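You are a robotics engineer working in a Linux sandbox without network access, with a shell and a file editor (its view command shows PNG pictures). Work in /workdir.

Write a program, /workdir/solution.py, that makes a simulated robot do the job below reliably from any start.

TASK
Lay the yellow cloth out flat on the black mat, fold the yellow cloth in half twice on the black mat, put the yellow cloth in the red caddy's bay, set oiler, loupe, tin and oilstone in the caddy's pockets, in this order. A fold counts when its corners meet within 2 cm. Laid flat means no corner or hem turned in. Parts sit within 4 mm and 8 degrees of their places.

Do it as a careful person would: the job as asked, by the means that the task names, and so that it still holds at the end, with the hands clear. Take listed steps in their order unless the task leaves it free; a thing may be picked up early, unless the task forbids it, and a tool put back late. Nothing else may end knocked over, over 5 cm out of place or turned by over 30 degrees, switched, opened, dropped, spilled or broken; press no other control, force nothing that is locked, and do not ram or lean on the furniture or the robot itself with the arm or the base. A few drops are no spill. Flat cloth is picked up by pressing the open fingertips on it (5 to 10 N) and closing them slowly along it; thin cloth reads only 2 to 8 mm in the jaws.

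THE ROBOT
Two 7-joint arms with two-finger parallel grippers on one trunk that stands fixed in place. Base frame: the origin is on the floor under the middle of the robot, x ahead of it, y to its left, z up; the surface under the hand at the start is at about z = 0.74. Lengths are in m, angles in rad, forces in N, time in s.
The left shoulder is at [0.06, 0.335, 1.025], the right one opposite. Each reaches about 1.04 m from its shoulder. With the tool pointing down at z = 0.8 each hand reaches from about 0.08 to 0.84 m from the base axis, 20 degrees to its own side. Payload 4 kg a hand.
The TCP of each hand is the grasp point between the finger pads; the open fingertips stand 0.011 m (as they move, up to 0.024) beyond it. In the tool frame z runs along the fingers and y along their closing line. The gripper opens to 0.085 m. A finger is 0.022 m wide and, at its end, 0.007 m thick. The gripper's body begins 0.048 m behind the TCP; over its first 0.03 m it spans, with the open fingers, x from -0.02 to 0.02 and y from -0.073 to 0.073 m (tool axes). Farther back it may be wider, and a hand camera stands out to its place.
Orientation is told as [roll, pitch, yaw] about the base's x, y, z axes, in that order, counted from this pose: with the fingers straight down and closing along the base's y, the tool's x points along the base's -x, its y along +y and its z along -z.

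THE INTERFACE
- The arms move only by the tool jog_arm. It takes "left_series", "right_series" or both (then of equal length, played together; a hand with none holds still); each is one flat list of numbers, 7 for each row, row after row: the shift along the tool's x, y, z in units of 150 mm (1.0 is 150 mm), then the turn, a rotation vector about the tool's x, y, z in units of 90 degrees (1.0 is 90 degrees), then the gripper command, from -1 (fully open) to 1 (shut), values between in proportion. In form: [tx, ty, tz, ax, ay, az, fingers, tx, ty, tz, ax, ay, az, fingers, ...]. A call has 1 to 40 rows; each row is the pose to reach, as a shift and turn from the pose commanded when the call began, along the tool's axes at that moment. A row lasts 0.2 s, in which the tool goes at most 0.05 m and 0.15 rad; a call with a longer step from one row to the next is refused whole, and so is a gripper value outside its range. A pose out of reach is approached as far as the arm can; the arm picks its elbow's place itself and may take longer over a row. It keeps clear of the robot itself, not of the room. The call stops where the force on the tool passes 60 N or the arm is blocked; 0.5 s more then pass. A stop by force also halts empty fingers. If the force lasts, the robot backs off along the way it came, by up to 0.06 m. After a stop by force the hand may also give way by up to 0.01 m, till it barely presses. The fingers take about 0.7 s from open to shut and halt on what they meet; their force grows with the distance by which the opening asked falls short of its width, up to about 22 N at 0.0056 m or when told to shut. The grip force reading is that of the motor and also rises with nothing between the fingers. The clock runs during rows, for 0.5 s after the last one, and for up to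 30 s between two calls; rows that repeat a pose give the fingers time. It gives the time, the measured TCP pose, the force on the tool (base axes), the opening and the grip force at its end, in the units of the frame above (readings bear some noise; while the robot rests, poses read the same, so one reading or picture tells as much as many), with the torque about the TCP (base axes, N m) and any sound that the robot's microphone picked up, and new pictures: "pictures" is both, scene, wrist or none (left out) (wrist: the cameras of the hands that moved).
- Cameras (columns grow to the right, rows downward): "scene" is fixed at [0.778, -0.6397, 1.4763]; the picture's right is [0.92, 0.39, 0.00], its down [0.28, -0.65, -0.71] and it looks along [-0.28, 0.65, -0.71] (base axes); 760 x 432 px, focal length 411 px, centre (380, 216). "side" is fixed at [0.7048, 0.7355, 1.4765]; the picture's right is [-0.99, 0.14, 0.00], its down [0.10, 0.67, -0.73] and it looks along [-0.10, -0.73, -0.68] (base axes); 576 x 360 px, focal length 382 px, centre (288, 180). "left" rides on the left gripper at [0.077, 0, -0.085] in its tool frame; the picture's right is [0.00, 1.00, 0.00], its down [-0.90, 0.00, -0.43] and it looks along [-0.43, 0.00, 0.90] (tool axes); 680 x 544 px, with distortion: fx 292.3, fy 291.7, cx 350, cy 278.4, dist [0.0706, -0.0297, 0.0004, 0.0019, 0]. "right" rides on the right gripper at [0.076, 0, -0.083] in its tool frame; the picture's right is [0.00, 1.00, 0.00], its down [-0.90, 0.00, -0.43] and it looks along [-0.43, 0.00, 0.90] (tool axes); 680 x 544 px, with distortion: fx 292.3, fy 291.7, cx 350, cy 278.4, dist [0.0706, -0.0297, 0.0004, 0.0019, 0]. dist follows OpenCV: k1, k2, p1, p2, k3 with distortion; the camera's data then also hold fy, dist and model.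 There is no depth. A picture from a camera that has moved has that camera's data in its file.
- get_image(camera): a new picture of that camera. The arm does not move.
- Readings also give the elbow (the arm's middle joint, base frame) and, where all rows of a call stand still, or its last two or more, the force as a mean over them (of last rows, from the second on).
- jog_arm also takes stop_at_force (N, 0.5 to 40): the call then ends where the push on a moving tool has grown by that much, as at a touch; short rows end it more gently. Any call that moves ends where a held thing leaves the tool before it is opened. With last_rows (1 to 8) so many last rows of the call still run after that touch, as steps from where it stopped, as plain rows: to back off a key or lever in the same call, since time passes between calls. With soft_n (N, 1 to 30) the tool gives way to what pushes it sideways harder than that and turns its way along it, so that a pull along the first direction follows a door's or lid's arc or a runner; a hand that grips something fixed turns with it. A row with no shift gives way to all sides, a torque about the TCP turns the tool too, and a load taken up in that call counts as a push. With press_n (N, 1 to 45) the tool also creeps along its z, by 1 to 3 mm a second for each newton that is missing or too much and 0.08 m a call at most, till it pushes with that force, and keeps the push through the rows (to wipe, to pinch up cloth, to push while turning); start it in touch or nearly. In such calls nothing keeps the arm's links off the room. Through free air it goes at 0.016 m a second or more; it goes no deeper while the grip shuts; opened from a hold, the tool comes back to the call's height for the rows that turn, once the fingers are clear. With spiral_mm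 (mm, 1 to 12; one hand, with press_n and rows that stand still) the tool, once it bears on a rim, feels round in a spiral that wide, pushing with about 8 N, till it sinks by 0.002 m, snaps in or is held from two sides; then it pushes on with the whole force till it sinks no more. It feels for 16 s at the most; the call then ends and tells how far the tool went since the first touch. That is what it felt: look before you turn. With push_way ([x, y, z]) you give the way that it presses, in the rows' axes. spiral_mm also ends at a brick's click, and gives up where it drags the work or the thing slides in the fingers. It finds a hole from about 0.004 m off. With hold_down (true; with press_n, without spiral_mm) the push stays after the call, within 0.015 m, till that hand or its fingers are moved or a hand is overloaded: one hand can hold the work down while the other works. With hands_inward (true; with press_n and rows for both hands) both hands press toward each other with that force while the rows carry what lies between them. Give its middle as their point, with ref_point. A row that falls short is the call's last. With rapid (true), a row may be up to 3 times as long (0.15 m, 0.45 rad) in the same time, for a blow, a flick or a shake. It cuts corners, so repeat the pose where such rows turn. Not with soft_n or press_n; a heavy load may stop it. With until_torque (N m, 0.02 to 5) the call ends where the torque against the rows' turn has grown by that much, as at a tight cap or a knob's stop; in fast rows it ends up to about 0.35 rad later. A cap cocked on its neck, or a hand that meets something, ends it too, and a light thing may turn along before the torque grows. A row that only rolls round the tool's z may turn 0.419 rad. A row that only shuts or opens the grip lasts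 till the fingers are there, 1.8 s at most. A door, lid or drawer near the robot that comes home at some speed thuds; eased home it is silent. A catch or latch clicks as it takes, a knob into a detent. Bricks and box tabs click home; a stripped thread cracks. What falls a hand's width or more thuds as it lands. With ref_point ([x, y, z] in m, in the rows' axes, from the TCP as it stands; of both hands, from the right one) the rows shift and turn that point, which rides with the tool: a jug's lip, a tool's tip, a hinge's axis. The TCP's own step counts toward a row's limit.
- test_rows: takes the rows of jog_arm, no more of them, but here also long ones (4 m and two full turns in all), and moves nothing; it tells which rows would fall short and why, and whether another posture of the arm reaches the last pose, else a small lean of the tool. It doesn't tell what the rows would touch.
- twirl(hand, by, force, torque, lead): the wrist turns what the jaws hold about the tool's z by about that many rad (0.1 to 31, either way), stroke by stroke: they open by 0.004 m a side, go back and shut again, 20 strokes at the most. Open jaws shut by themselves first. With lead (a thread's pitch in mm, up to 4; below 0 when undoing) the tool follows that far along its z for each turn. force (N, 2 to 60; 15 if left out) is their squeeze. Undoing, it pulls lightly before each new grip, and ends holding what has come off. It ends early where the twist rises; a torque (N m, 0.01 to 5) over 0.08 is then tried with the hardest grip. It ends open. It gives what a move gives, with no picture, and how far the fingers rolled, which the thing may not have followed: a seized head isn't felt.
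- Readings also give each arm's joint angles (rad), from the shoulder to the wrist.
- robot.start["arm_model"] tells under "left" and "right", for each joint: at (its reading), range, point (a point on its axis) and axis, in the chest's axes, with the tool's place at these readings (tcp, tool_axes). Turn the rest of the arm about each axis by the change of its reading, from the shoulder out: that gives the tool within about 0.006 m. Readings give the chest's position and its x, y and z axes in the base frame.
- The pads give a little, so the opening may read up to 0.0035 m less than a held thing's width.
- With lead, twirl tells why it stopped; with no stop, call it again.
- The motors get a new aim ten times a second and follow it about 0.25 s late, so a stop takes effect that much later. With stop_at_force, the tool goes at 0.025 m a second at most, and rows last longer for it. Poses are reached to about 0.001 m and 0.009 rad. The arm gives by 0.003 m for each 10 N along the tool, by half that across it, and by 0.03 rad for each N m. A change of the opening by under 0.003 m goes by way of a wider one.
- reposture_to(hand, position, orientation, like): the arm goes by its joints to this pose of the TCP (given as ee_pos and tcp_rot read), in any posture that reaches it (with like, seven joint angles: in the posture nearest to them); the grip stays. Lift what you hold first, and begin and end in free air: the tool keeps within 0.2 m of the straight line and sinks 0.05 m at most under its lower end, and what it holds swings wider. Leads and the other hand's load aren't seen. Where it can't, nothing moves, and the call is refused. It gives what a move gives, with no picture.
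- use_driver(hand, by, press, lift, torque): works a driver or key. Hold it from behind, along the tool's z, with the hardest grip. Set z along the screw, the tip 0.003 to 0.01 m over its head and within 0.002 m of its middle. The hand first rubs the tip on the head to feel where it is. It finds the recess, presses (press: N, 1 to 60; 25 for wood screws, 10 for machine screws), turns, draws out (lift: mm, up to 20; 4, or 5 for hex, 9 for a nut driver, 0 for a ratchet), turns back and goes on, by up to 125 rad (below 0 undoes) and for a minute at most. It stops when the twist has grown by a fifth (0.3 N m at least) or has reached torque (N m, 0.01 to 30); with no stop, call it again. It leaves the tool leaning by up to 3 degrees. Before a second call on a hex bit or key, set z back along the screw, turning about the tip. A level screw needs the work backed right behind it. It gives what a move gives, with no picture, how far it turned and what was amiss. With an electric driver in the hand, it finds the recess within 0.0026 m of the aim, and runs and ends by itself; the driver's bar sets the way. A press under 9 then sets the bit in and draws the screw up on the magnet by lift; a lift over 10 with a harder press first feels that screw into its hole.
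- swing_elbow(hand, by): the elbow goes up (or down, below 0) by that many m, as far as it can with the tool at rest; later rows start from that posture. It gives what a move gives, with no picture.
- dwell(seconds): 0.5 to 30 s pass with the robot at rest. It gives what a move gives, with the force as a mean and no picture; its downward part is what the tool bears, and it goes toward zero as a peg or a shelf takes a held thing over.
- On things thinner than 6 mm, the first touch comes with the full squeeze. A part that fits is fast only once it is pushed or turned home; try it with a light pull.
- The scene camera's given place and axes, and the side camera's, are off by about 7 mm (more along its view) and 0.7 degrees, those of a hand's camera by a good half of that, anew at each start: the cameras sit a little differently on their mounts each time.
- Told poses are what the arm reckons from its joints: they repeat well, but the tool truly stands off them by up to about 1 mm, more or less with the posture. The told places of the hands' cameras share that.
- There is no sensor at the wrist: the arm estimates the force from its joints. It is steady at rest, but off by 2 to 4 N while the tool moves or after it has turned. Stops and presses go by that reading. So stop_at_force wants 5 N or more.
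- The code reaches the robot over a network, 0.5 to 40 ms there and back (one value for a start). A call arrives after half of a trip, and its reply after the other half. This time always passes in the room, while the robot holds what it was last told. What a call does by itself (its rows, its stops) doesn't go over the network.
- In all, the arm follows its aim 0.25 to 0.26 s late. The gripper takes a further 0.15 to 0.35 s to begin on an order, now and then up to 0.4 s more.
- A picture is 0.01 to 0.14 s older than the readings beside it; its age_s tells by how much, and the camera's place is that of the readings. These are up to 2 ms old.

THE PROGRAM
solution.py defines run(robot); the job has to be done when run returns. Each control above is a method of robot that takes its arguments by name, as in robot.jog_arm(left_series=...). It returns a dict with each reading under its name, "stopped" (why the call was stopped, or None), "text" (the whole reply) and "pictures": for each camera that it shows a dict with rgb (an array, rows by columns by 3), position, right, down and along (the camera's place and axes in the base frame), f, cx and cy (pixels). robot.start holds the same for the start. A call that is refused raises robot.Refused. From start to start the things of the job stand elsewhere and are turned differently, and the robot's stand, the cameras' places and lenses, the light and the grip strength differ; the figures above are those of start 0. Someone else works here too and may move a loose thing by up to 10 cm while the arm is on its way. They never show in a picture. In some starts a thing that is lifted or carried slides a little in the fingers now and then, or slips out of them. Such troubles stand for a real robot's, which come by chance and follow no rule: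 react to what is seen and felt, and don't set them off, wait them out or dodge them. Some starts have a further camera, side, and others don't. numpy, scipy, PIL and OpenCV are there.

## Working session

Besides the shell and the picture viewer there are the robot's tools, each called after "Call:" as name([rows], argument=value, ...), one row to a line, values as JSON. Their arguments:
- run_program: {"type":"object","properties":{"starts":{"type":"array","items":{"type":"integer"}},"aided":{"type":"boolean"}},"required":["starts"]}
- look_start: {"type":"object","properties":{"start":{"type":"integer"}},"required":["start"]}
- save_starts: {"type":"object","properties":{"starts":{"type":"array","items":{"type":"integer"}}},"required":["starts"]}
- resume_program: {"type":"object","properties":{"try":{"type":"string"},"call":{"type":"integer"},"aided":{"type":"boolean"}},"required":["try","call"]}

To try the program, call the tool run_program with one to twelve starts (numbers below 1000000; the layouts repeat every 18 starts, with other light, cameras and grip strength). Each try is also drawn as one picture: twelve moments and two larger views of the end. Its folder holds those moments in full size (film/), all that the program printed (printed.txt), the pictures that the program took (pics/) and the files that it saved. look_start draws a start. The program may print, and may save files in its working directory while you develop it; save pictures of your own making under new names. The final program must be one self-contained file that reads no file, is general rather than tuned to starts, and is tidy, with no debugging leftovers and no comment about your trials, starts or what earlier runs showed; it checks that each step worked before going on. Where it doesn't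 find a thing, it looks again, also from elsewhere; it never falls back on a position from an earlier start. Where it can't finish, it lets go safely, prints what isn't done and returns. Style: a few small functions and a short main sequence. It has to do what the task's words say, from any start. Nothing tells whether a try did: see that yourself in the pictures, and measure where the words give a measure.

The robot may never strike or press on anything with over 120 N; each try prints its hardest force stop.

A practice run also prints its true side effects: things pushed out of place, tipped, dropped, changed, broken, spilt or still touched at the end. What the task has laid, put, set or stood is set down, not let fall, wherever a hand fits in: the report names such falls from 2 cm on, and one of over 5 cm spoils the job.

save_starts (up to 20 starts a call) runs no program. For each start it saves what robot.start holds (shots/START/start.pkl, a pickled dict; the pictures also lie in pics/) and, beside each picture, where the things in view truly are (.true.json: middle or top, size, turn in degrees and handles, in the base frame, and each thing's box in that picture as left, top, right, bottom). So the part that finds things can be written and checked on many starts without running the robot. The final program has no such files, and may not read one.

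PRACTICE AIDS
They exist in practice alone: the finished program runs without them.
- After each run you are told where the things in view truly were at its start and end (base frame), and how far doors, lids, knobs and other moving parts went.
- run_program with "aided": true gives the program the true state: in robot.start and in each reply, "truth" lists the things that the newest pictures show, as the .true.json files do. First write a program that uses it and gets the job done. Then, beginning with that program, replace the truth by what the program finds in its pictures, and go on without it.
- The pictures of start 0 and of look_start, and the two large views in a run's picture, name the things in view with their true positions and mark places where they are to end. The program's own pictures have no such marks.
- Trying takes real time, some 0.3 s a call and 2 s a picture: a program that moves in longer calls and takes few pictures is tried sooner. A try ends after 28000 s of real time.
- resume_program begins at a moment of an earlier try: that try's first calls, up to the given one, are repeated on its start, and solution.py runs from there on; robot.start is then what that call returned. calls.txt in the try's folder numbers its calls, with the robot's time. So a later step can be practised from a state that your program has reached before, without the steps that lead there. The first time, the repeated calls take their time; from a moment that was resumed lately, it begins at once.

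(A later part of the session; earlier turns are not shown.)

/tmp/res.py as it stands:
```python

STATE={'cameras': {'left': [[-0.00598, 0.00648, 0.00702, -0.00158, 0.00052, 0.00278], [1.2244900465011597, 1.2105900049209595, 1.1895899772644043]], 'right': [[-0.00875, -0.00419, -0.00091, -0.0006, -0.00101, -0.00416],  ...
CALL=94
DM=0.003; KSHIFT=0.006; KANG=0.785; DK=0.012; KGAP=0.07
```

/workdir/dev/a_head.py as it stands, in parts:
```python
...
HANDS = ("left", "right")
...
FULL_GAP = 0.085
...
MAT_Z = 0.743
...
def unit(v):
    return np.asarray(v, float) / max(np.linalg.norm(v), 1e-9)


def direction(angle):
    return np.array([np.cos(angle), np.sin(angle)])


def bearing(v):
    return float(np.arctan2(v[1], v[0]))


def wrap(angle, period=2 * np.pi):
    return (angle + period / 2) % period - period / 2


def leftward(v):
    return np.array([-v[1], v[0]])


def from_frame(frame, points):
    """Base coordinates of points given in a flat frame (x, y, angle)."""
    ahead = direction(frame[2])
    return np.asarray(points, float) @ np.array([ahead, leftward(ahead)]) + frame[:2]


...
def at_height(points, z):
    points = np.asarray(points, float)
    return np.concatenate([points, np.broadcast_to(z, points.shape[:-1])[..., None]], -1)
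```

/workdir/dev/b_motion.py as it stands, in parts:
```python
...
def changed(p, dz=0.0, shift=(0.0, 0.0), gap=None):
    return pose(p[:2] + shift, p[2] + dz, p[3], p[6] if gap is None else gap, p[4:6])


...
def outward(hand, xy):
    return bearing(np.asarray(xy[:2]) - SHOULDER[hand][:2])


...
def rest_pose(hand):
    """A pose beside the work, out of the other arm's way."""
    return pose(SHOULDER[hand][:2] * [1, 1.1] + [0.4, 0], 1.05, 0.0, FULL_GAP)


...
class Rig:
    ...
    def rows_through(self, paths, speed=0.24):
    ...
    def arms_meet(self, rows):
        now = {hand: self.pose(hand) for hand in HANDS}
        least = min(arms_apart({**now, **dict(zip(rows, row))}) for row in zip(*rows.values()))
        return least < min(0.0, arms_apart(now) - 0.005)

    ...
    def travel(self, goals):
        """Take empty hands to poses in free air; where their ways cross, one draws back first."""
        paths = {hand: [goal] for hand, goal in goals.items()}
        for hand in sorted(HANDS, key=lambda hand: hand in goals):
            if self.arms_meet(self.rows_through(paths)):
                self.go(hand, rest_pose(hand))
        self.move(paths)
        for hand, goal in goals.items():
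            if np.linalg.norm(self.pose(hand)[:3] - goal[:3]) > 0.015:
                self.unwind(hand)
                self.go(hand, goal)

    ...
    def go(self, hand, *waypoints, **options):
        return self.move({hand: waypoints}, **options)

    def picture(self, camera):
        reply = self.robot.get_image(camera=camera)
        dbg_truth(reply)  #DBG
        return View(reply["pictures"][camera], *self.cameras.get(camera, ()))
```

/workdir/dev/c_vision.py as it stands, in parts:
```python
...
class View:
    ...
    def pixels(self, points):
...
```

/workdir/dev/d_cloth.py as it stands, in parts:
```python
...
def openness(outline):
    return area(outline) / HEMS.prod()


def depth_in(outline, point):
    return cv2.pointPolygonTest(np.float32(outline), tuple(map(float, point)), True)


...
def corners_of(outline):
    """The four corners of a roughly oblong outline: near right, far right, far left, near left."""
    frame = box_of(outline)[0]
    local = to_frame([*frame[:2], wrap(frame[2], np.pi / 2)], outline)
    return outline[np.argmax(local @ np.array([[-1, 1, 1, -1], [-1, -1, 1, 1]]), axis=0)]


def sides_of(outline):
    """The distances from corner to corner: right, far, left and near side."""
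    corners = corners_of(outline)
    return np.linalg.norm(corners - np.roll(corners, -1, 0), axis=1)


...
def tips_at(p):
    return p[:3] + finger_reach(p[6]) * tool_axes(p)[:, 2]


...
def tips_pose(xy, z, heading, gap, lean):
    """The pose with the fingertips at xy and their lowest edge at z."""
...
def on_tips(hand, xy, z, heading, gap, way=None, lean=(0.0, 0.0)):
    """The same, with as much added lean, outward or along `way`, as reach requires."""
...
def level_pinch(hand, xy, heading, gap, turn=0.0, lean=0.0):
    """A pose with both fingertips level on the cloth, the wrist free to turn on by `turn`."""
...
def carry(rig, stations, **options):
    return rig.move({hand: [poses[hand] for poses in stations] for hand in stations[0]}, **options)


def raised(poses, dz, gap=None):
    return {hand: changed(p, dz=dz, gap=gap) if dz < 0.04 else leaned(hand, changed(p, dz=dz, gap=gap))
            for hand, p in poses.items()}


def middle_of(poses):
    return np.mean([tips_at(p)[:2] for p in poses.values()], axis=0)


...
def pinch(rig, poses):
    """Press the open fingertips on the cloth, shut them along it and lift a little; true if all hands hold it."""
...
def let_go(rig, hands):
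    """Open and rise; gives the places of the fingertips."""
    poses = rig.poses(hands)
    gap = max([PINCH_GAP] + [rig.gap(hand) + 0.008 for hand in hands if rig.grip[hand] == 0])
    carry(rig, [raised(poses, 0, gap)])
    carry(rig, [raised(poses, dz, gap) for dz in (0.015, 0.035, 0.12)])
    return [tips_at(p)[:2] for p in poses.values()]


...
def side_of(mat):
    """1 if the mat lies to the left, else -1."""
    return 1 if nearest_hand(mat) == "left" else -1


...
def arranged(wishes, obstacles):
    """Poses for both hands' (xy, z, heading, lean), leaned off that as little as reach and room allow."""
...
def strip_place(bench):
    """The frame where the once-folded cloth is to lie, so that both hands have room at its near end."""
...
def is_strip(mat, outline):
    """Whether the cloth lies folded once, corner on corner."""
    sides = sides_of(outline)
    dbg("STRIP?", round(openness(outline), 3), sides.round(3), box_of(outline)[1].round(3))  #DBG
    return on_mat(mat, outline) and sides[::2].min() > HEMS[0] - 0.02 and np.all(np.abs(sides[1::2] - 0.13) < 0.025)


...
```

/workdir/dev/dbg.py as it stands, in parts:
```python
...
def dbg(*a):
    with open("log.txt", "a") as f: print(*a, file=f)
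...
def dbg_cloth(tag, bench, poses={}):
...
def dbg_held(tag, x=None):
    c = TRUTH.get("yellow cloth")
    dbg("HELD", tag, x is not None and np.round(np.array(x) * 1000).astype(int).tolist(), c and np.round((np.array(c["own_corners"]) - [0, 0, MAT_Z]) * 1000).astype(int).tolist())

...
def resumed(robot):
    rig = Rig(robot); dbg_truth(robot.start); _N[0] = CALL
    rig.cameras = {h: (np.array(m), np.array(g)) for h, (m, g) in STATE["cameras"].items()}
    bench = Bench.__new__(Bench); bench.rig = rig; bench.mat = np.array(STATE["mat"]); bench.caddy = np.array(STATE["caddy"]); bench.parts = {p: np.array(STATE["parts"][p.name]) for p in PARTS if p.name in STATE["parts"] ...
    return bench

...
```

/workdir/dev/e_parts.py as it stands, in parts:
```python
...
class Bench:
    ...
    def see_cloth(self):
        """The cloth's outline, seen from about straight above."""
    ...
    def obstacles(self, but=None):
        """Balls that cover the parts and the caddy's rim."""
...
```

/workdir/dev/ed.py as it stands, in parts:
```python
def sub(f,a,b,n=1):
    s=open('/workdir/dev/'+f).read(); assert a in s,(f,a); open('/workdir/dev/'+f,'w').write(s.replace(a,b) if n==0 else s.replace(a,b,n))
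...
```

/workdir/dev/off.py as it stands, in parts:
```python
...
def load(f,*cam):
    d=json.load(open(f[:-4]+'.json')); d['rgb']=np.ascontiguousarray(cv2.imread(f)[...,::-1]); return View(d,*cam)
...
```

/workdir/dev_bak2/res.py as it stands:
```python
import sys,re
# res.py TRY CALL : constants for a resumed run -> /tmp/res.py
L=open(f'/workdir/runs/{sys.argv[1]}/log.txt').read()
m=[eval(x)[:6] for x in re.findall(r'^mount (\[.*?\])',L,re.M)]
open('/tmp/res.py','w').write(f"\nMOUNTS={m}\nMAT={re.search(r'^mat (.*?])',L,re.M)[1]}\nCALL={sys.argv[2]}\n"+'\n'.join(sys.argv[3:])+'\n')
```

```bash
cd /workdir; cat dev/dbg.py dev/mk.sh dev/res.py dev/e23.py dev/e24.py dev/e25.py dev/show.sh dev/ev.py dev/seq.py dev/off.py dev/ed.py dev/mont.py; ls; ls -d */*052* */*049* 2>/dev/null | head -20
```

```text
import time as _time, pickle as _pickle
_T0 = _time.time(); TRUTH = {}; LAST = []; _N = [0, 0]
def dbg(*a):
    with open("log.txt", "a") as f: print(*a, file=f)
def dbg_truth(reply):
    _N[0] += 1
    for t in reply.get("truth") or []: TRUTH[t["name"]] = t
def dbg_call(rig, rows, first, options):
    s = rig.state; dbg_truth(s)
    out = f"  #{_N[0]} t={s['time']:.1f} real={_time.time()-_T0:.0f} {options or ''}"
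    for h, poses in rows.items():
        goal = poses[first:first + 40][-1]; p = rig.pose(h)
        miss = np.linalg.norm(goal[:3] - p[:3])
        out += f" | {h[0]} {np.round(p[:6], 3).tolist()} gap={s[h+'_finger_gap']} F={s[h+'_ft_force']}"
        if miss > 0.006 and not options: out += f" MISS {miss:.3f} q={s[h+'_joint angles']}"
    extra = [l for l in s["text"].split("\n") if not l.startswith(("left", "right", "chest", "time"))]
    dbg(out, *extra)
def dbg_cloth(tag, bench, poses={}):
    view, outline = LAST; mid = box_of(outline)[0][:2]
    half = 0.25 if openness(outline) > 0.31 or tag[:3] in ("one", "far", "hem") else 0.125
    plan = Plan(bench.mat[:2] - [0.02, 0] if on_mat(bench.mat, mid) and half > 0.2 else mid, half, MAT_Z + 0.002, half / 220)
    im = np.ascontiguousarray(view.sample(plan.points).clip(0, 255).astype(np.uint8)[..., ::-1])
    px = lambda p: tuple(int(round(v)) for v in (np.asarray(p[:2]) - plan.origin) / plan.step)
    c = TRUTH.get("yellow cloth")
    if c:
        k = np.array(c["own_corners"])
        for q, col in zip(k, ((0, 0, 255), (0, 255, 0), (255, 0, 255), (255, 255, 0))): cv2.circle(im, px(view.ground(view.pixels(q), MAT_Z + 0.002)[0]), 5, col, 2)
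        dbg("CLOTH", tag, c["own_corners"], c["lies_open"], c["top_z"], "hems", np.linalg.norm((k - np.roll(k, -1, 0))[:, :2], axis=1).round(3).tolist(), "spread", np.linalg.norm((k[:, None] - k)[..., :2], axis=2).max().round(3), f"#{_N[0]}")
    else: dbg("CLOTH", tag, "[[]]", round(openness(outline), 2), f"#{_N[0]}")
    for p in poses.values():
        for s in (1, -1): cv2.line(im, *[px(from_frame([*tips_at(p)[:2], p[3]], [x, s * (p[6] / 2 + 0.003)])) for x in (-0.011, 0.011)], (255, 60, 0), 2)
    im = np.ascontiguousarray(im.transpose(1, 0, 2)[::-1, ::-1])
    cv2.putText(im, f"{tag} #{_N[0]} a={openness(outline):.3f}", (4, im.shape[0] - 6), 0, 0.7, (255, 255, 255), 2)
    _N[1] += 1
    cv2.imwrite(f"d{_N[1]:02d}.jpg", im)
    _pickle.dump(dict(tag=tag, call=_N[0], outline=outline, mat=bench.mat, truth=c, poses=poses, parts={p.name: f for p, f in bench.parts.items()}), open(f"d{_N[1]:02d}.pkl", "wb"))

def dbg_held(tag, x=None):
    c = TRUTH.get("yellow cloth")
    dbg("HELD", tag, x is not None and np.round(np.array(x) * 1000).astype(int).tolist(), c and np.round((np.array(c["own_corners"]) - [0, 0, MAT_Z]) * 1000).astype(int).tolist())

def guarded(main):
    def run(robot):
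        try: main(robot)
        except Exception:
            import traceback; dbg("EXC", traceback.format_exc())
    return run

def resumed(robot):
    rig = Rig(robot); dbg_truth(robot.start); _N[0] = CALL
    rig.cameras = {h: (np.array(m), np.array(g)) for h, (m, g) in STATE["cameras"].items()}
    bench = Bench.__new__(Bench); bench.rig = rig; bench.mat = np.array(STATE["mat"]); bench.caddy = np.array(STATE["caddy"]); bench.parts = {p: np.array(STATE["parts"][p.name]) for p in PARTS if p.name in STATE["parts"]}; bench.cloth = np.array(STATE["cloth"])
    return bench

def dbg_bench(bench):
    dbg("STATE", dict(cameras={h: [np.round(x, 5).tolist() for x in c] for h, c in bench.rig.cameras.items()}, mat=bench.mat.round(5).tolist(), caddy=bench.caddy.round(5).tolist()))

TRUE_NAME = {"oiler": "small oiler", "loupe": "black loupe", "tin": "marking blue tin", "oilstone": "orange oilstone"}
def dbg_part(tag, part, frame, oversize, share, view):
    t = TRUTH.get(TRUE_NAME[part.name])
    dbg(tag, part.name, f"#{_N[0]}", frame.round(4).tolist(), "err", t and np.round((frame[:2] - t["centre"][:2]) * 1000, 1).tolist(), t and t["foot_top_z"], t and t["tilt"], "over", round(oversize * 1000, 1), "share", round(float(share), 2))
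#!/bin/bash
# mk.sh main.py : debug build
cd /workdir; cat dev/a_head.py dev/b_motion.py dev/c_vision.py dev/d_cloth.py $(ls dev/e_parts.py 2>/dev/null) dev/dbg.py "$@" > solution.py; python3 dev/lint.py solution.py; date
import sys,re,glob,pickle,numpy as np
# res.py TRY CALL [lines] : constants for a resumed run -> /tmp/res.py
d=f'/workdir/runs/{sys.argv[1]}'; call=int(sys.argv[2])
m=re.search(r'^STATE (.*)$',open(d+'/log.txt').read(),re.M) or re.search(r'^STATE=(.*)$',open(d+'/solution.py').read(),re.M)
S=eval(m[1]); P=min((pickle.load(open(f,'rb')) for f in glob.glob(d+'/d*.pkl')),key=lambda p:abs(p['call']-call))
S['parts']={k:np.round(v,4).tolist() for k,v in P['parts'].items()}; S['cloth']=((P['outline'].min(0)+P['outline'].max(0))/2).round(3).tolist()
open('/tmp/res.py','w').write(f"\nSTATE={S}\nCALL={call}\n"+'\n'.join(sys.argv[3:])+'\n')

@guarded
def run(robot):
    rig = Rig(robot); dbg_truth(robot.start); _N[0] = 0
    bench = Bench(rig); dbg_bench(bench)
    put_cloth_away(bench)

def note(rig, tag):
    rig.picture("scene"); dbg_held(tag)

def closeup(rig, hand, xy, heading):
    rig.go(hand, on_tips(hand, xy - 0.045 * direction(heading), MAT_Z + 0.035, heading, 0.0), speed=0.1)
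    v = rig.picture(hand); u = v.pixels(at_height(xy, MAT_Z)).astype(int); _N[1] += 1
    cv2.imwrite(f"c{_N[1]:02d}.jpg", v.rgb[max(u[1] - 120, 0):u[1] + 120, u[0] - 120:u[0] + 120, ::-1], [1, 95])

@guarded
def run(robot):
    bench = resumed(robot); rig = bench.rig
    o = bench.see_cloth(); fr, sides = box_of(o); c = corners_of(cv2.boxPoints((tuple(fr[:2]), tuple(sides), np.degrees(fr[2]))))[2].astype(float)
    inw = unit(fr[:2] - c); h = "left"; hd = bearing(-inw)
    P = lambda d, z, g=0.0: on_tips(h, c + d * inw, MAT_Z + z, hd, g)
    pin = on_tips("right", fr[:2] + 0.06 * inw, MAT_Z, outward("right", fr), 0.02)
    rig.travel({h: P(0.06, 0.1), "right": changed(pin, 0.1)}); rig.go("right", changed(pin, 0.01)); rig.go("right", changed(pin, -0.001), speed=0.02); closeup(rig, h, c + 0.015 * inw, hd); dbg_held("before")
    rig.go(h, P(0.06, 0.02), P(0.06, 0.004), P(-0.01, 0.004), P(-0.01, 0.04), speed=0.04); closeup(rig, h, c + 0.015 * inw, hd); dbg_held("swept")
    for d, n, force in ((0.018, 10, 10), (0.018, 40, 10), (0.018, 20, 30)):
        rig.go(h, P(0.06, 0.02), P(0.06, 0.004), P(d, 0.004), speed=0.04)
        rig.play({h: [rig.pose(h)] * n}, press_n=force, push_way=downward(rig, [h])); note(rig, "pressed")
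        rig.go(h, P(d, 0.04), speed=0.04); closeup(rig, h, c + 0.015 * inw, hd); dbg_held(f"after {n} {force}")

def note(rig, tag):
    rig.picture("scene"); dbg_held(tag, [tips_at(p) - [0, 0, MAT_Z] for p in rig.poses().values()])

def end_pinches(corners):
    along = bearing(corners[1:3].mean(0) - corners[[0, 3]].mean(0))
    grips = ("left", corners[3], along - np.pi / 4, DM, 0.06), ("right", corners[0] + KSHIFT * leftward(direction(along)), along + KANG, DK, KGAP)
    return {hand: level_pinch(hand, corner + depth * direction(inward), inward, gap, lean=0.7) for hand, corner, inward, depth, gap in grips}

def snap(rig, hand, xyz, r=110):
    v = rig.picture(hand); u = np.clip(v.pixels(np.array(xyz)).astype(int), r, [680 - r, 544 - r]); _N[1] += 1
    cv2.imwrite(f"c{_N[1]:02d}.jpg", v.rgb[u[1] - r:u[1] + r, u[0] - r:u[0] + r, ::-1].clip(0, 255).astype(np.uint8), [1, 95])

_far = far_corners
def far_corners(rig, way):
    snap(rig, "left", tips_at(rig.pose("right")), 150)
    return _far(rig, way)
_rise = rise
def rise(rig, hands, *a, **k):
    if k.get("gap") == 0: snap(rig, "left", tips_at(rig.pose("right"))); dbg_held("shut", [tips_at(rig.pose("right")) - [0, 0, MAT_Z]])
    return _rise(rig, hands, *a, **k)

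@guarded
def run(robot):
    bench = resumed(robot); rig = bench.rig
    fold_again(bench, bench.see_cloth()); is_packet(bench.see_cloth()); dbg_cloth("end", bench)
#!/bin/bash
cd /workdir; dev/last.sh ${1:-200}; R=$(ls -d runs/* | tail -1); python3 dev/mont.py /tmp/m.png ${2:-4} ${3:-330} $(ls $R/[cdp][0-9]*.jpg | awk -F/ '{print substr($NF,2) " " $0}' | sort -n | cut -d' ' -f2)
import sys,glob,re
# ev.py run : one line of events per try
for f in sorted(glob.glob(f'/workdir/runs/{sys.argv[1]}*/log.txt')):
    out=[]; L=open(f).read().split('\n')
    for i,l in enumerate(L):
        if l.startswith('CLOTH'):
            m=re.match(r'CLOTH (\S*).*\]\] (\S+)',l); out.append(f'|{float(m[2])*100:.0f} {m[1]}')
            s=re.search(r'spread (\S+)',l)
            if s and m[1] in('stow','end','bad'): out.append(f'<{float(s[1])*1000:.0f}>')
        elif l.startswith('PINCH FAILED'): out.append('FAIL')
        elif l.startswith(('SLIP','UNWIND')): out.append(l.split()[0])
        elif l.startswith('DONE'): out.append(l)
        elif re.match(r'^\S*(Error|Failure|Refused)',l): out.append(l[:90])
        elif ' MISS ' in l and 'stopped' not in l: out.append('MISS'+l.split()[0])
        elif "'press_n'" in l and 'stopped' not in l: out.append('('+','.join(f'{float(g)*1000:.0f}' for g in re.findall(r'gap=(\S+)',l))+')')
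    t=re.findall(r't=(\S+) real=(\d+)','\n'.join(L))
    print(f.split('/')[3][4:].replace('start','s'),' '.join(out).replace(' (','('),t[-1] if t else '')
import sys,glob,cv2,numpy as np
# seq.py width cols dirs... : one block of rows per try
w,cols=int(sys.argv[1]),int(sys.argv[2]); rows=[]
for d in sys.argv[3:]:
    d,_,k=d.partition(':')
    fs=sorted(glob.glob(f'/workdir/runs/{d}/d*.jpg'))
    if k: fs=eval(f'fs[{k}]')
    ims=[cv2.resize(cv2.imread(f),(w,w),interpolation=cv2.INTER_AREA) for f in fs]
    for f,i in zip(fs,ims): cv2.putText(i,d.split('start')[1]+'/'+f[-6:-4],(2,11),0,0.4,(0,255,0),1)
    while len(ims)%cols: ims.append(ims[0]*0)
    rows+=[np.hstack(ims[i:i+cols]) for i in range(0,len(ims),cols)]
cv2.imwrite('/tmp/m.png',np.vstack(rows))
# offline helpers
import json,glob,os,sys,re
import cv2,numpy as np
src=''.join(open('/workdir/dev/'+f).read() for f in ('a_head.py','b_motion.py','c_vision.py','d_cloth.py','e_parts.py') if os.path.exists('/workdir/dev/'+f))
exec(src)
def dbg(*a): pass
def load(f,*cam):
    d=json.load(open(f[:-4]+'.json')); d['rgb']=np.ascontiguousarray(cv2.imread(f)[...,::-1]); return View(d,*cam)
def truth0(s):
    th={}
    for f in glob.glob(f'/workdir/shots/{s%18}/pics/*.true.json'):
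        for t in json.load(open(f))['things']: th[t['name']]=t
    return th
def mounts(run):
    L=open(f'/workdir/runs/{run}/log.txt').read()
    return dict(zip(HANDS,[np.array(eval(x)[:6]) for x in re.findall(r'^mount (\[.*?\])',L,re.M)]))
import pickle
def calib(run,h):
    f=f'/workdir/runs/{run}/calib_{h}.pkl'
    if not os.path.exists(f):
        fs=[x for x in sorted(glob.glob(f'/workdir/runs/{run}/pics/*_{h}.png')) if not os.path.basename(x).startswith('000')][:4]
        t=np.r_[truth0(int(run.split('start')[1]))['black mat']['top'][:2],0]
        m,mat=fit_mount([load(x) for x in fs],t+[0.003,0.003,0])
        grey=np.median([load(x).sample(Plan(mat,0.14,MAT_Z,0.005).points) for x in fs],axis=(0,1,2))
        pickle.dump((m,mat,grey),open(f,'wb'))
    return pickle.load(open(f,'rb'))
def st(run):
    L=open(f'/workdir/runs/{run}/log.txt').read(); return eval(re.search(r'^STATE (.*)$',L,re.M)[1])
def vw(run,f):
    f=glob.glob(f'/workdir/runs/{run}/pics/{f}*.png')[0] if '/' not in f else f
    h=f.split('_')[-1][:-4]
    return load(f,*[np.array(x) for x in st(run)['cameras'].get(h,())])
def dbg_part(*a): pass
OILER,LOUPE,TIN,OILSTONE=PARTS; LAST=[]
def dbg_cloth(*a): pass
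NM={"oiler": "small oiler", "loupe": "black loupe", "tin": "marking blue tin", "oilstone": "orange oilstone"}
def bench_of(s):
    t=truth0(s); b=Bench.__new__(Bench); b.mat=np.r_[t['black mat']['top'][:2],0]; b.caddy=b.mat+[0.03,-0.355,0]
    b.parts={p:np.r_[t[NM[p.name]]['centre'][:2],np.radians(t[NM[p.name]].get('turn',0))] for p in PARTS if NM[p.name] in t}
    return b
def sub(f,a,b,n=1):
    s=open('/workdir/dev/'+f).read(); assert a in s,(f,a); open('/workdir/dev/'+f,'w').write(s.replace(a,b) if n==0 else s.replace(a,b,n))
def between(f,a,b,new):
    s=open('/workdir/dev/'+f).read(); i=s.index(a); j=s.index(b,i+1) if b else len(s); open('/workdir/dev/'+f,'w').write(s[:i]+new+s[j:])
import sys,cv2,numpy as np,glob
# mont.py out cols width files...
out,cols,w=sys.argv[1],int(sys.argv[2]),int(sys.argv[3])
ims=[]
for f in sys.argv[4:]:
    im=cv2.imread(f)
    if im is None: continue
    s=w/im.shape[1]
    im=cv2.resize(im,(w,int(im.shape[0]*s)),interpolation=cv2.INTER_AREA if s<1 else cv2.INTER_CUBIC)
    lab=f.replace('runs/','').replace('/pics','').replace('.png','').replace('.jpg','').replace('start','s')
    cv2.putText(im,lab,(4,14),0,0.45,(0,255,0),1)
    ims.append(im)
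H=max(i.shape[0] for i in ims)
ims=[np.pad(i,((0,H-i.shape[0]),(0,0),(0,0))) for i in ims]
while len(ims)%cols: ims.append(ims[0]*0)
cv2.imwrite(out,np.vstack([np.hstack(ims[i:i+cols]) for i in range(0,len(ims),cols)]))
__pycache__
dev
dev_bak1
dev_bak2
pics
runs
shots
solution.py
start0
summ.py
runs/049_start0
runs/049_start1
runs/049_start12
runs/049_start15
runs/049_start2
runs/049_start3
runs/049_start4
runs/049_start5
runs/049_start6
runs/049_start9
runs/052_start1
```

```bash
cd /workdir; cat > dev/f1.py <<'E'
import sys,glob,pickle,numpy as np
exec(open('/workdir/dev/off.py').read())
# f1.py run : corner pair offsets (bottom - top) after fold 1
for d in sorted(glob.glob(f'/workdir/runs/{sys.argv[1]}*')):
    P=[pickle.load(open(f,'rb')) for f in sorted(glob.glob(d+'/d*.pkl'))]
    for a,b in zip(P,P[1:]):
        if a['tag'].startswith('fold1') and b['truth']:
            k0=np.array(a['truth']['own_corners']); k=np.array(b['truth']['own_corners'])
            order=[np.argmin(np.linalg.norm(k0[:,:2]-c,axis=1)) for c in corners_of(a['outline'])]
            nr,fr,fl,nl=(k[order]-[0,0,MAT_Z])*1000
            s=np.sign(a['mat'][1])
            print(d[14:],a['call'],'flat',(sides_of(a['outline'])*1000).round(),'R',(s*(fr-nr)).round()[:2],'L',(s*(fl-nl)).round()[:2],'z',np.round([fr[2],nr[2],fl[2],nl[2]]),'strip',(sides_of(b['outline'])*1000).round(),round(openness(b['outline']),3),b['truth']['top_z'])
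E
python3 dev/f1.py 04; grep -h -A14 "CLOTH fold1" runs/049_start4/log.txt | cut -c1-330; python3 dev/seq.py 300 4 049_start1:-3: 049_start2:-4: 049_start3:-3:
```

```text
049_start1 82 flat [295. 273. 291. 271.] R [ -1. -11.] L [-1. -7.] z [1. 3. 2. 2.] strip [274. 144. 282. 146.] 0.521 0.76
049_start2 110 flat [273. 298. 268. 297.] R [  4. -15.] L [ 2. -2.] z [1. 4. 8. 6.] strip [300. 135. 304. 132.] 0.519 0.758
049_start3 152 flat [273. 292. 276. 297.] R [ -3. -18.] L [ -6. -15.] z [ 6.  3. 21. 14.] strip [299. 137. 302. 136.] 0.521 0.764
CLOTH fold1 [[0.539, 0.314, 0.744], [0.815, 0.311, 0.746], [0.811, 0.021, 0.758], [0.539, 0.024, 0.744]] 0.99 0.758 hems [0.276, 0.29, 0.272, 0.29] spread 0.4 #137
  #138 t=301.0 real=722  | r [0.676, 0.03, 0.888, 1.566, 0.054, 0.051] gap=0.0408 F=[0.5, -0.6, 0.3] | l [0.677, 0.302, 0.885, 1.568, -0.007, -0.006] gap=0.0396 F=[0.7, 1.4, -1.5]
  #139 t=302.2 real=724  | l [0.679, 0.303, 0.822, 1.568, 0.0, 0.003] gap=0.0396 F=[1.3, 1.7, -0.8] | r [0.677, 0.029, 0.821, 1.563, 0.019, 0.031] gap=0.0404 F=[1.4, 0.5, 0.7]
  #140 t=304.7 real=727 {'stop_at_force': 10} | l [0.678, 0.303, 0.772, 1.568, 0.0, 0.003] gap=0.0396 F=[-1.2, 0.0, -0.3] | r [0.677, 0.029, 0.772, 1.573, 0.002, 0.026] gap=0.0404 F=[-0.2, 0.1, -0.5]
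  #141 t=310.4 real=749 {'press_n': 9, 'push_way': [-0.01449949914941415, -0.0009997279586073076, 0.9998943769560987]} | l [0.68, 0.302, 0.769, 1.564, 0.003, -0.0] gap=0.0032 F=[-2.7, 0.6, -0.6] | r [0.679, 0.03, 0.769, 1.561, 0.002, 0.017] gap=0.0024 F=[0.2, -1.0, 0.3] stopped in row 14 (left hand): the held thing left the tool
  #142 t=312.5 real=759 {'press_n': 9, 'push_way': [-0.00849989870860725, -0.002499943209309944, 0.9999607502326747]} | l [0.68, 0.302, 0.769, 1.564, 0.005, 0.002] gap=0.0024 F=[-5.4, 0.7, 9.3] | r [0.678, 0.03, 0.769, 1.569, 0.003, 0.023] gap=0.0024 F=[0.0, -0.1, 9.0]
  #143 t=313.6 real=764  | l [0.678, 0.303, 0.783, 1.564, 0.002, 0.002] gap=0.0024 F=[-1.3, 0.0, -1.4] MISS 0.008 q=[-0.019, 0.993, -0.138, 1.133, 0.136, 1.023, -1.691] | r [0.677, 0.029, 0.782, 1.57, -0.002, 0.021] gap=0.0024 F=[0.5, -0.4, -2.2] MISS 0.009 q=[0.482, 1.281, -0.182, 0.473, 0.159, 1.384, 1.007]
  #144 t=320.1 real=789  | l [0.82, 0.007, 0.921, 0.001, 0.51, 0.024] gap=0.0024 F=[-1.1, -2.4, 0.4] | r [0.557, -0.001, 0.919, 0.001, 0.005, 0.302] gap=0.0024 F=[-1.4, -1.1, 0.0]
  #145 t=323.4 real=803  | l [0.824, 0.204, 0.785, -0.001, 0.281, 0.271] gap=0.0024 F=[-0.8, -1.1, 0.6] | r [0.558, 0.201, 0.783, -0.001, 0.018, 0.445] gap=0.0024 F=[-2.2, -0.5, 1.0]
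  #146 t=324.7 real=808  | l [0.824, 0.204, 0.785, -0.002, 0.273, 0.273] gap=0.0384 F=[-1.8, -1.1, 0.8] | r [0.557, 0.2, 0.782, 0.004, 0.01, 0.445] gap=0.0384 F=[-1.1, -1.0, 0.8]
EXC Traceback (most recent call last):
  File "solution.py", line 1367, in run
    try: main(robot)
         ~~~~^^^^^^^
  File "solution.py", line 1390, in run
```

View /tmp/m.png

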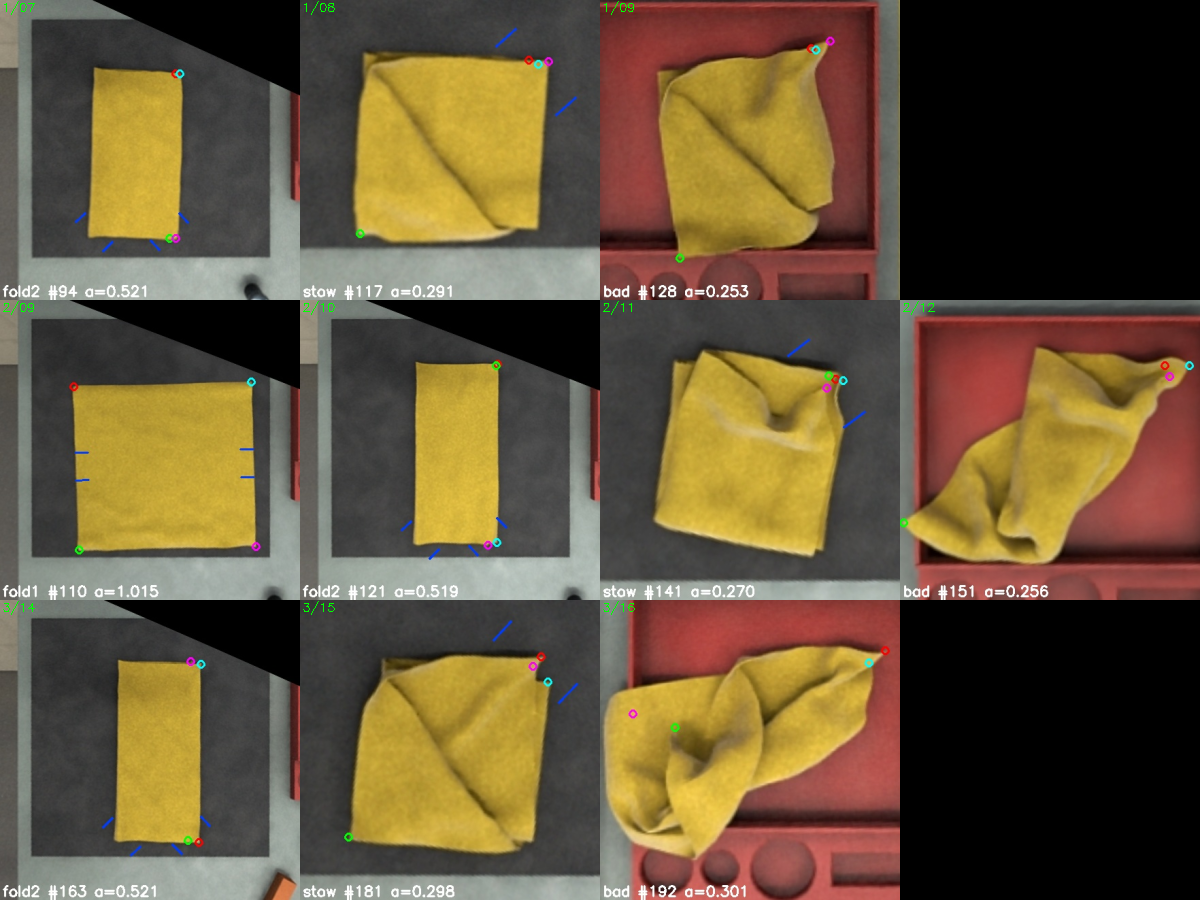

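```bash
cd /workdir; cp -r dev dev_bak3; python3 - <<'E'
exec(open('dev/ed.py').read())
sub('b_motion.py','''        for hand in sorted(HANDS, key=lambda hand: hand in goals):
''','''        for hand in sorted(HANDS, key=lambda hand: self.arms_meet(self.rows_through({hand: [rest_pose(hand)]}))):
''')
sub('d_cloth.py','''    carry(rig, [raised(poses, dz, gap) for dz in (0.015, 0.035, 0.12)])
''','''    back = -0.03 * unit(sum(direction(outward(hand, p)) for hand, p in poses.items()))
    withdrawn = {hand: changed(p, shift=back) for hand, p in poses.items()}
    carry(rig, [raised(poses, 0.015, gap), raised(poses, 0.035, gap), raised(withdrawn, 0.12, gap)])
''')
sub('dbg.py','''    dbg(out, *extra)
''','''    dbg(out, *extra)
    if s["time"] > globals().get("CAP", 1e9): raise TimeoutError("cap")
''')
E
cat > dev/e26.py <<'E'

def halving_stations(bench, poses):
    def station(xy, share, height, lean):
        frame = [*xy, share * turn]
        return arranged({hand: (from_frame(frame, tips_at(p)[:2] - middle), MAT_Z + height, p[3] + frame[2], lean * way)
                         for hand, p in poses.items()}, bench.obstacles())

    place, middle = strip_place(bench), middle_of(poses)
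    way = leftward(direction(place[2]))
    turn = wrap(place[2] - bearing(side_of(bench.mat) * (tips_at(poses["left"]) - tips_at(poses["right"]))))
    start = place[:2] - 0.158 * way
    up = [station(middle, 0, height, 0) for height in (0.08, 0.15)]
    up += [station(middle + share * (start - middle), share, 0.15, DOWN[0][2] * share) for share in (0.25, 0.5, 0.75, 1)]
    down = [station(start + run * way, 1, *rest) for run, *rest in DOWN]
    return up, down

def note(rig, tag):
    rig.picture("scene"); dbg_held(tag, [tips_at(p) - [0, 0, MAT_Z] for p in rig.poses().values()])

def snap(rig, hand, xyz, r=110):
    v = rig.picture(hand); u = np.clip(v.pixels(np.array(xyz)).astype(int), r, [680 - r, 544 - r]); _N[1] += 1
    cv2.imwrite(f"c{_N[1]:02d}.jpg", v.rgb[u[1] - r:u[1] + r, u[0] - r:u[0] + r, ::-1].clip(0, 255).astype(np.uint8), [1, 95])

def fold_once(bench, outline):
    corners = corners_of(outline); rig = bench.rig
    middles = corners[2:].mean(0), corners[:2].mean(0)
    if TRUE_MIDDLE: middles = np.array([corners[3][0] + (corners[1][0] - corners[0][0]) / 2, middles[0][1]]), middles[1]
    line = unit(middles[0] - middles[1])
    poses = {}
    for hand, middle, side in zip(HANDS, middles, (1, -1)):
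        spot = middle - side * (0.012 - depth_in(outline, middle)) * line + SHIFT * leftward(line)
        poses[hand] = level_pinch(hand, spot, bearing(line), GAP, -side_of(bench.mat) * np.pi / 2)
    dbg_cloth("fold1", bench, poses)
    if pinch(rig, poses):
        note(rig, "pinched")
        up, down = halving_stations(bench, rig.poses())
        carry(rig, up, speed=0.1, hold=2); note(rig, "up")
        carry(rig, down, speed=0.1); note(rig, "down")
        let_go(rig, HANDS); note(rig, "free")

@guarded
def run(robot):
    bench = resumed(robot); rig = bench.rig
    fold_once(bench, bench.see_cloth()); o = bench.see_cloth(); is_strip(bench.mat, o); dbg_cloth("end", bench)
    c = corners_of(o)[[0, 3]].mean(0)
    rig.go("left", on_tips("left", c - [0.07, 0], MAT_Z + 0.06, 0.0, FULL_GAP, lean=np.array([1.2, 0])))
    snap(rig, "left", at_height(c, MAT_Z), 150)
E
python3 dev/res.py 049_start15 81 "SHIFT=-0.002; GAP=0.04; TRUE_MIDDLE=True; DOWN=((0, 0.135, 0.3), (0.11, 0.097, 0.4), (0.205, 0.014, 0.4))"; dev/mk.sh /tmp/res.py dev/e26.py; cat dev/last.sh
```

```text
unused: ['put_cloth_away', 'set_part', 'dbg_bench']
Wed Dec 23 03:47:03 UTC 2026
#!/bin/bash
# short report of the newest run
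cd /workdir; R=$(ls -d runs/* | tail -1)
grep -E "^(CLOTH|HELD|PINCH|SLIP|EXC|[A-Za-z]*Error|  File|Failure)|Force stop|blocked" $R/log.txt | sed -E 's/real=[0-9]+//; s/ \{\}$//' | cut -c1-${1:-230}
```

Call:
resume_program(try="049_start15", call=81, aided=true)

```text
start 15: the program ran to its end; ended at 221 s after 20 calls; force stops 0; side effects: none; picture: runs/053_start15/film.png
truly, at the start (base frame, m): yellow cloth middle [0.35, -0.057, 0.756], its own corners [[0.268, -0.088, 0.741], [0.335, -0.007, 0.741], [0.388, -0.027, 0.777], [0.31, -0.157, 0.742]], 25% lying open; black mat top [0.67, 0.195, 0.743], turned -90.0 degrees; red caddy's bay top [0.732, -0.16, 0.744], turned -90.0 degrees; black loupe middle [0.272, -0.116, 0.76], turned 148.0 degrees; small oiler middle [0.511, -0.274, 0.799], turned -48.0 degrees; marking blue tin middle [0.49, -0.125, 0.756], turned -164.0 degrees; orange oilstone middle [0.419, -0.019, 0.752], turned -60.0 degrees; red caddy middle [0.7, -0.16, 0.755], turned -90.0 degrees; blue lead middle [0.562, -0.425, 0.746]; blue plug middle [0.682, -0.383, 0.751], turned -90.0 degrees; blue plug middle [0.682, -0.467, 0.751], turned -90.0 degrees
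truly, at the end (base frame, m): yellow cloth middle [0.645, 0.182, 0.746], its own corners [[0.785, 0.121, 0.746], [0.52, 0.13, 0.758], [0.506, 0.105, 0.757], [0.764, 0.117, 0.764]], 51% lying open; black mat top [0.67, 0.195, 0.743], turned -90.0 degrees; red caddy's bay top [0.732, -0.16, 0.744], turned -90.0 degrees; black loupe middle [0.271, -0.116, 0.76], turned 148.0 degrees; small oiler middle [0.511, -0.274, 0.799], turned -48.0 degrees; marking blue tin middle [0.49, -0.125, 0.756], turned -164.0 degrees; orange oilstone middle [0.419, -0.019, 0.752], turned -60.0 degrees; red caddy middle [0.7, -0.16, 0.755], turned -90.0 degrees; blue lead middle [0.562, -0.425, 0.746]; blue plug middle [0.682, -0.383, 0.751], turned -90.0 degrees; blue plug middle [0.682, -0.467, 0.751], turned -90.0 degrees
```

```bash
cd /workdir; dev/show.sh 200 3 330
```

```text
CLOTH fold1 [[0.484, 0.302, 0.744], [0.491, 0.029, 0.744], [0.787, 0.033, 0.744], [0.768, 0.292, 0.763]] 1.0 0.763 hems [0.273, 0.296, 0.26, 0.284] spread 0.405 #83
HELD pinched [[636, 296, 17], [638, 43, 16]] [[505, 305, 1], [509, 32, 1], [771, 31, 1], [755, 291, 20]]
HELD up [[772, 27, 153], [519, 28, 152]] [[788, 29, 26], [519, 34, 24], [505, 24, 19], [765, 8, 32]]
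HELD down [[772, 233, 18], [519, 232, 16]] [[785, 121, 2], [520, 130, 16], [506, 106, 15], [764, 117, 21]]
HELD free [[743, 223, 138], [491, 220, 137]] [[785, 121, 3], [520, 130, 15], [506, 105, 14], [764, 117, 21]]
CLOTH end [[0.785, 0.121, 0.746], [0.52, 0.13, 0.758], [0.506, 0.105, 0.757], [0.764, 0.117, 0.764]] 0.51 0.764 hems [0.265, 0.029, 0.258, 0.021] spread 0.279 #99
```

View /tmp/m.png

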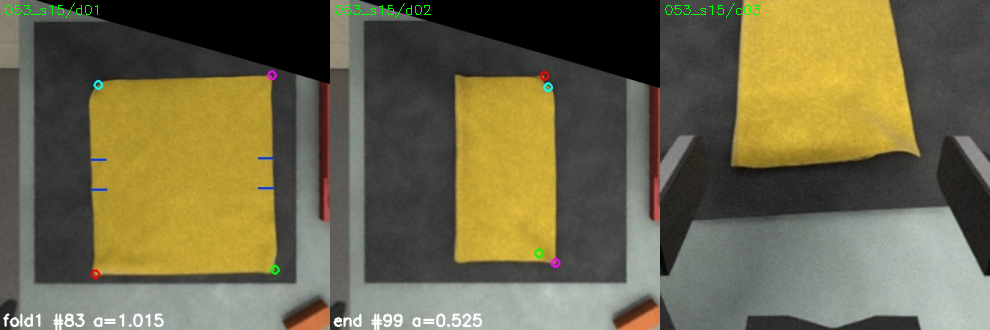

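```bash
cd /workdir; cat > dev/cz.py <<'E'
import sys,glob,pickle,numpy as np
exec(open('/workdir/dev/off.py').read())
for d in sorted(glob.glob(f'/workdir/runs/{sys.argv[1]}*')):
    out=[]
    for f in sorted(glob.glob(d+'/d*.pkl'))[:int(sys.argv[2])]:
        a=pickle.load(open(f,'rb'))
        if not a['truth']: continue
        k=np.array(a['truth']['own_corners'])
        held=''.join('ABCD'[i] for p in a['poses'].values() for i in range(4) if np.linalg.norm(tips_at(p)[:2]-k[i,:2])<0.03)
        z=' '.join(f'{v:.0f}' for v in (k[:,2]-MAT_Z)*1000)
        out.append((f'[{z}] ' if a['truth']['lies_open']>0.75 else '')+a['tag'][:4].strip()+held)
    print(d[14:],' | '.join(out))
E
python3 dev/cz.py 049 17
```

```text
049_start0 oneC | farCA | farCA | farA | farA | oneC | farCA | farC | farCA | hemC | far | oneC | farCA | hemDA | farA | farCA | hemBA
049_start1 one | far | hemAB | [1 3 1 1] drag | [1 4 1 1] drag | [1 5 1 1] fold | foldBC | stowACD | bad
049_start12 one | oneAD | oneC | hemBC | farAC | oneC | farAC | hemBC | hemAD | hemC | [1 30 11 4] hemAD | [2 9 6 1] drag | [1 9 6 9] drag | [1 10 5 9] drag | [1 10 6 9] hemBC | [2 5 6 1] dragAD | [3 7 5 1] drag
049_start15 one | farC | hemAB | [2 1 1 18] dragD | [1 1 1 19] drag | [1 1 1 20] hemAB | [1 1 1 20] dragD | [1 1 1 20] drag | [2 1 1 20] hemAB | [8 3 1 20] dragD | [1 3 1 20] drag | [2 3 1 20] hemAB | [1 1 1 20] dragD | [1 1 1 20] drag | [1 1 1 20] hemAB | [1 1 1 20] dragD | [3 1 1 20] drag
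049_start2 oneA | farC | farC | hemBC | hemAD | [7 1 1 1] dragBC | [3 0 1 1] drag | [3 1 5 1] drag | [3 1 4 1] fold | foldCD | stowABCD | bad
049_start3 oneC | farCA | hemDA | hemDA | hemDA | [4 10 1 1] dragCB | [3 4 1 3] drag | [8 1 1 1] dragB | [8 1 1 1] hemDA | [5 1 1 6] dragCB | [6 1 1 5] drag | [5 1 1 5] drag | [5 1 1 5] fold | foldAB | stowACD | bad
049_start4 oneA | farAC | hemABD | [17 1 7 1] dragB | [1 1 1 1] drag | [1 1 18 1] hemBC | [1 1 16 1] drag | [1 2 16 1] drag | [1 2 16 1] hemBC | [1 1 16 1] dragC | [1 3 16 1] drag | [1 3 15 1] fold
049_start5 one | farC | hemA | farAC | farDC | oneA | farAC | hemBC | hemBC | [1 11 11 13] hemBC | [1 9 10 19] hemBC | [1 9 8 19] hemBC | [1 9 8 16] hemBC | [1 8 3 18] hemBC | [1 7 2 16] hemBC | [1 7 3 17] hemBC | hemAD
049_start6 one | farC | farB | hemDC | [1 10 8 1] dragB | [1 4 12 1] drag | [1 8 7 1] fold
049_start9 one | farCA | hemCD | farC | farC | oneC | farCA | hemCD | farBA | farCA | hemDA | hemC | [10 4 18 7] drag | [6 14 16 4] dragB | [6 14 14 4] drag | [6 14 13 4] hemDA | [1 15 18 13] dragB
```

```bash
cd /workdir; for r in runs/01[2-9]* runs/02* runs/03* runs/04[0-6]*; do n=$(grep -c "" $r/log.txt); f=$(sed -n '/^def resumed/,$p' $r/solution.py | grep -oE "^def \w+" | cut -c5- | grep -vE "resumed|dbg_|note|snap|^run" | tr '\n' ' '); c=$(grep "^CLOTH" $r/log.txt | tail -1 | sed -E 's/\[\[.*\]\]//' | cut -c7-90); [ $(ls -d ${r%%_*}* | wc -l) = 1 ] && echo "${r:5} $f | $c"; done; cat dev/e13.py | head -40
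```

```text
012_start1  | after  0.97 0.757 hems [0.262, 0.284, 0.269, 0.296] {}
013_start1  | after  0.97 0.759 hems [0.269, 0.275, 0.271, 0.296] {}
014_start1  | after  0.44 0.779 hems [0.038, 0.236, 0.039, 0.295] {}
015_start1 probe  | after  0.51 0.761 hems [0.082, 0.292, 0.081, 0.294] {}
016_start1 probe  | after  0.5 0.761 hems [0.014, 0.292, 0.004, 0.294] {}
017_start1 probe  | after  0.5 0.761 hems [0.014, 0.294, 0.006, 0.294] {}
018_start1 probe path  | end  0.32 0.794 hems [0.157, 0.031, 0.125, 0.041] {}
019_start1 lengths  | end  0.44 0.782 hems [0.081, 0.288, 0.042, 0.179] {}
020_start1 probe path  | quarter  0.28 0.782 hems [0.128, 0.054, 0.076, 0.034] {}
021_start1 probe path  | quarter  0.27 0.789 hems [0.114, 0.059, 0.044, 0.029] {}
022_start1 probe path path2 first second third  | end  0.28 0.778 hems [0.018, 0.018, 0.027, 0.019] {}
023_start1 probe path path2 first second third  | half  0.49 0.761 hems [0.014, 0.293, 0.008, 0.293] {}
024_start1 probe path path2 first second third  | end  0.3 0.777 hems [0.119, 0.009, 0.059, 0.059] {}
025_start1 probe path close_look drag  | end  0.48 0.766 hems [0.015, 0.277, 0.007, 0.283] {}
026_start1 probe path corner_pinch second  | lower  0.19 0.919 hems [0.018, 0.15, 0.009, 0.152] {}
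027_start1 probe path corner_pinch second  | lower  0.22 0.907 hems [0.014, 0.18, 0.006, 0.174] {}
028_start1 probe path second  | 
029_start1 probe path wrist_pic second  | 
030_start1 probe path wrist_pic second  | quarter  0.35 0.771 hems [0.012, 0.177, 0.181, 0.032] {}
031_start1 probe path wrist_pic corner_pinch arranged second  | quarter  0.26 0.781 hems [0.008, 0.049, 0.017, 0.052] {}
032_start1 probe path wrist_pic corner_pinch arranged second  | quarter  0.36 0.774 hems [0.205, 0.086, 0.16, 0.07] {}
033_start1 probe path wrist_pic corner_pinch arranged result second  | 
034_start1 probe path wrist_pic corner_pinch arranged result second  | 
035_start1 probe path wrist_pic corner_pinch arranged result second  | 
036_start1 probe path wrist_pic corner_pinch arranged result second  | 
037_start1 probe path wrist_pic corner_pinch arranged result second  | 
038_start1 probe path wrist_pic corner_pinch arranged result second  | 
039_start1 probe path wrist_pic corner_pinch arranged result second  | lower  0.24 0.914 hems [0.041, 0.195, 0.002, 0.184] {}
040_start1 probe path wrist_pic corner_pinch arranged result turned flipped fold1_stations first second  | 
041_start1 probe path wrist_pic corner_pinch arranged result turned flipped fold1_stations first second  | 
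042_start1 probe path wrist_pic corner_pinch arranged result turned flipped fold1_stations first second  | 
043_start1 probe path wrist_pic corner_pinch arranged result turned flipped fold1_stations first second  | 
044_start1 probe path wrist_pic corner_pinch arranged result turned flipped fold1_stations first second third  | 
045_start1 probe path wrist_pic corner_pinch arranged result turned flipped fold1_stations first second third  | 
046_start1 probe path wrist_pic corner_pinch arranged result turned flipped fold1_stations first second third  | 

def path2(rig, poses, way, PATH):
    for seg in PATH:
        st = [{hand: on_tips(hand, tips_at(p)[:2] + x * way, MAT_Z + h, p[3], 0, way * np.sign(way @ direction(outward(hand, p))), lean=p[4:6] + lean * way) for hand, p in poses.items()} for x, h, lean in seg]
        dbg("HELD apart", [round(arms_apart(s), 3) for s in st], [np.round(p[4:6], 2).tolist() for p in st[-1].values()])
        carry(rig, st, speed=0.1)
        probe(rig, str(seg[-1]))
    let_go(rig, list(poses))

def first(rig, mat):
    o = look_at_cloth(rig, mat); c = corners_of(o)
    middles = c[2:].mean(0), c[:2].mean(0)
    line = unit(middles[0] - middles[1]); way = -leftward(line)
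    poses = {hand: level_pinch(hand, middle - side * (0.012 - depth_in(o, middle)) * line + BIAS1 * way, bearing(line), 0.04) for hand, middle, side in zip(HANDS, middles, (1, -1))}
    assert pinch(rig, poses)
    path(rig, poses, way, [[(0.06, 0.13, 0.2), (0.085, 0.14, 0.3, 0.04), (0.07, 0.135, 0.3, 0.04), (-0.04, 0.097, 0.4, 0.04), (-0.135, 0.014, 0.4, 0.04)]])

def second(rig, mat):
    o = look_at_cloth(rig, mat); c = corners_of(o)
    way = unit(c[2:].mean(0) - c[:2].mean(0)); across = -leftward(way)
    O = c[[0, 3]].mean(0); O = O - depth_in(o, O) * across + BIAS2 * way
    N = c[[1, 2]].mean(0); N = N + depth_in(o, N) * across + BIAS2 * way
    poses = {"left": tips_pose(N - INN * across, MAT_Z, bearing(across), GAP2, -LN * across),
             "right": tips_pose(O + INO * across, MAT_Z, bearing(across), GAP2, LO * across)}
    dbg("HELD feasible", arms_apart(poses), [reachable(h, p) for h, p in poses.items()])
    dbg_cloth("half", *LAST, [tips_at(p) for p in poses.values()])
    if PULL:
        p = {"right": tips_pose(O + 0.06 * across, MAT_Z, bearing(across), GAP2, 0.3 * across)}
        touch_down(rig, p)
        q = rig.pose("right")
        rig.play({"right": [changed(q, shift=-PULL * t * across) for t in (0, 0, 0, 0, 0.25, 0.5, 0.75, 1, 1)]}, press_n=5)
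        rise(rig, ["right"], 0.02, 0.12); probe(rig, "pulled")
    assert pinch(rig, poses); probe(rig, "pinched")
    path2(rig, poses, way, PATH2)

def third(rig, mat):
    o = look_at_cloth(rig, mat, "right"); c = corners_of(o)
    way = unit(c[2:].mean(0) - c[:2].mean(0)); m = c[:2].mean(0); m = m - depth_in(o, m) * way
    poses = {"right": level_pinch("right", m + IN3 * way, bearing(way) - TURN3, GAP3)}
    dbg_cloth("quarter", *LAST, [tips_at(poses["right"])])
```

```bash
cd /workdir; python3 - <<'E'
exec(open('dev/ed.py').read())
sub('e26.py','''        carry(rig, down, speed=0.1); note(rig, "down")
''','''        carry(rig, down[:3], speed=0.1); note(rig, "down")
        for s, d in zip(down[3:], DOWN[3:]): carry(rig, [s], speed=0.05); note(rig, f"{d} {[p[4:6].round(2).tolist() for p in s.values()]}")
''')
sub('e26.py','''    rig.go("left", on_tips("left", c - [0.07, 0], MAT_Z + 0.06, 0.0, FULL_GAP, lean=np.array([1.2, 0])))
    snap(rig, "left", at_height(c, MAT_Z), 150)
''','''    rig.go("left", *[tips_pose(c - [0.03, 0], MAT_Z + z, 1.57, FULL_GAP, np.array([1.25, 0])) - [0, 0.06, 0, 0, 0, 0, 0] for z in (0.15, 0.05)])
    snap(rig, "left", at_height(c, MAT_Z), 200)
''')
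E
python3 dev/res.py 049_start15 81 "SHIFT=-0.002; GAP=0.04; TRUE_MIDDLE=True; DOWN=((0, 0.135, 0.3), (0.09, 0.097, 0.4), (0.175, 0.014, 0.4),(0.185, 0.002, 0.4),(0.195, 0.002, 0.0),(0.195, 0.01, -0.35))"; dev/mk.sh /tmp/res.py dev/e26.py
```

```text
unused: ['put_cloth_away', 'set_part', 'dbg_bench']
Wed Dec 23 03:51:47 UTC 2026
```

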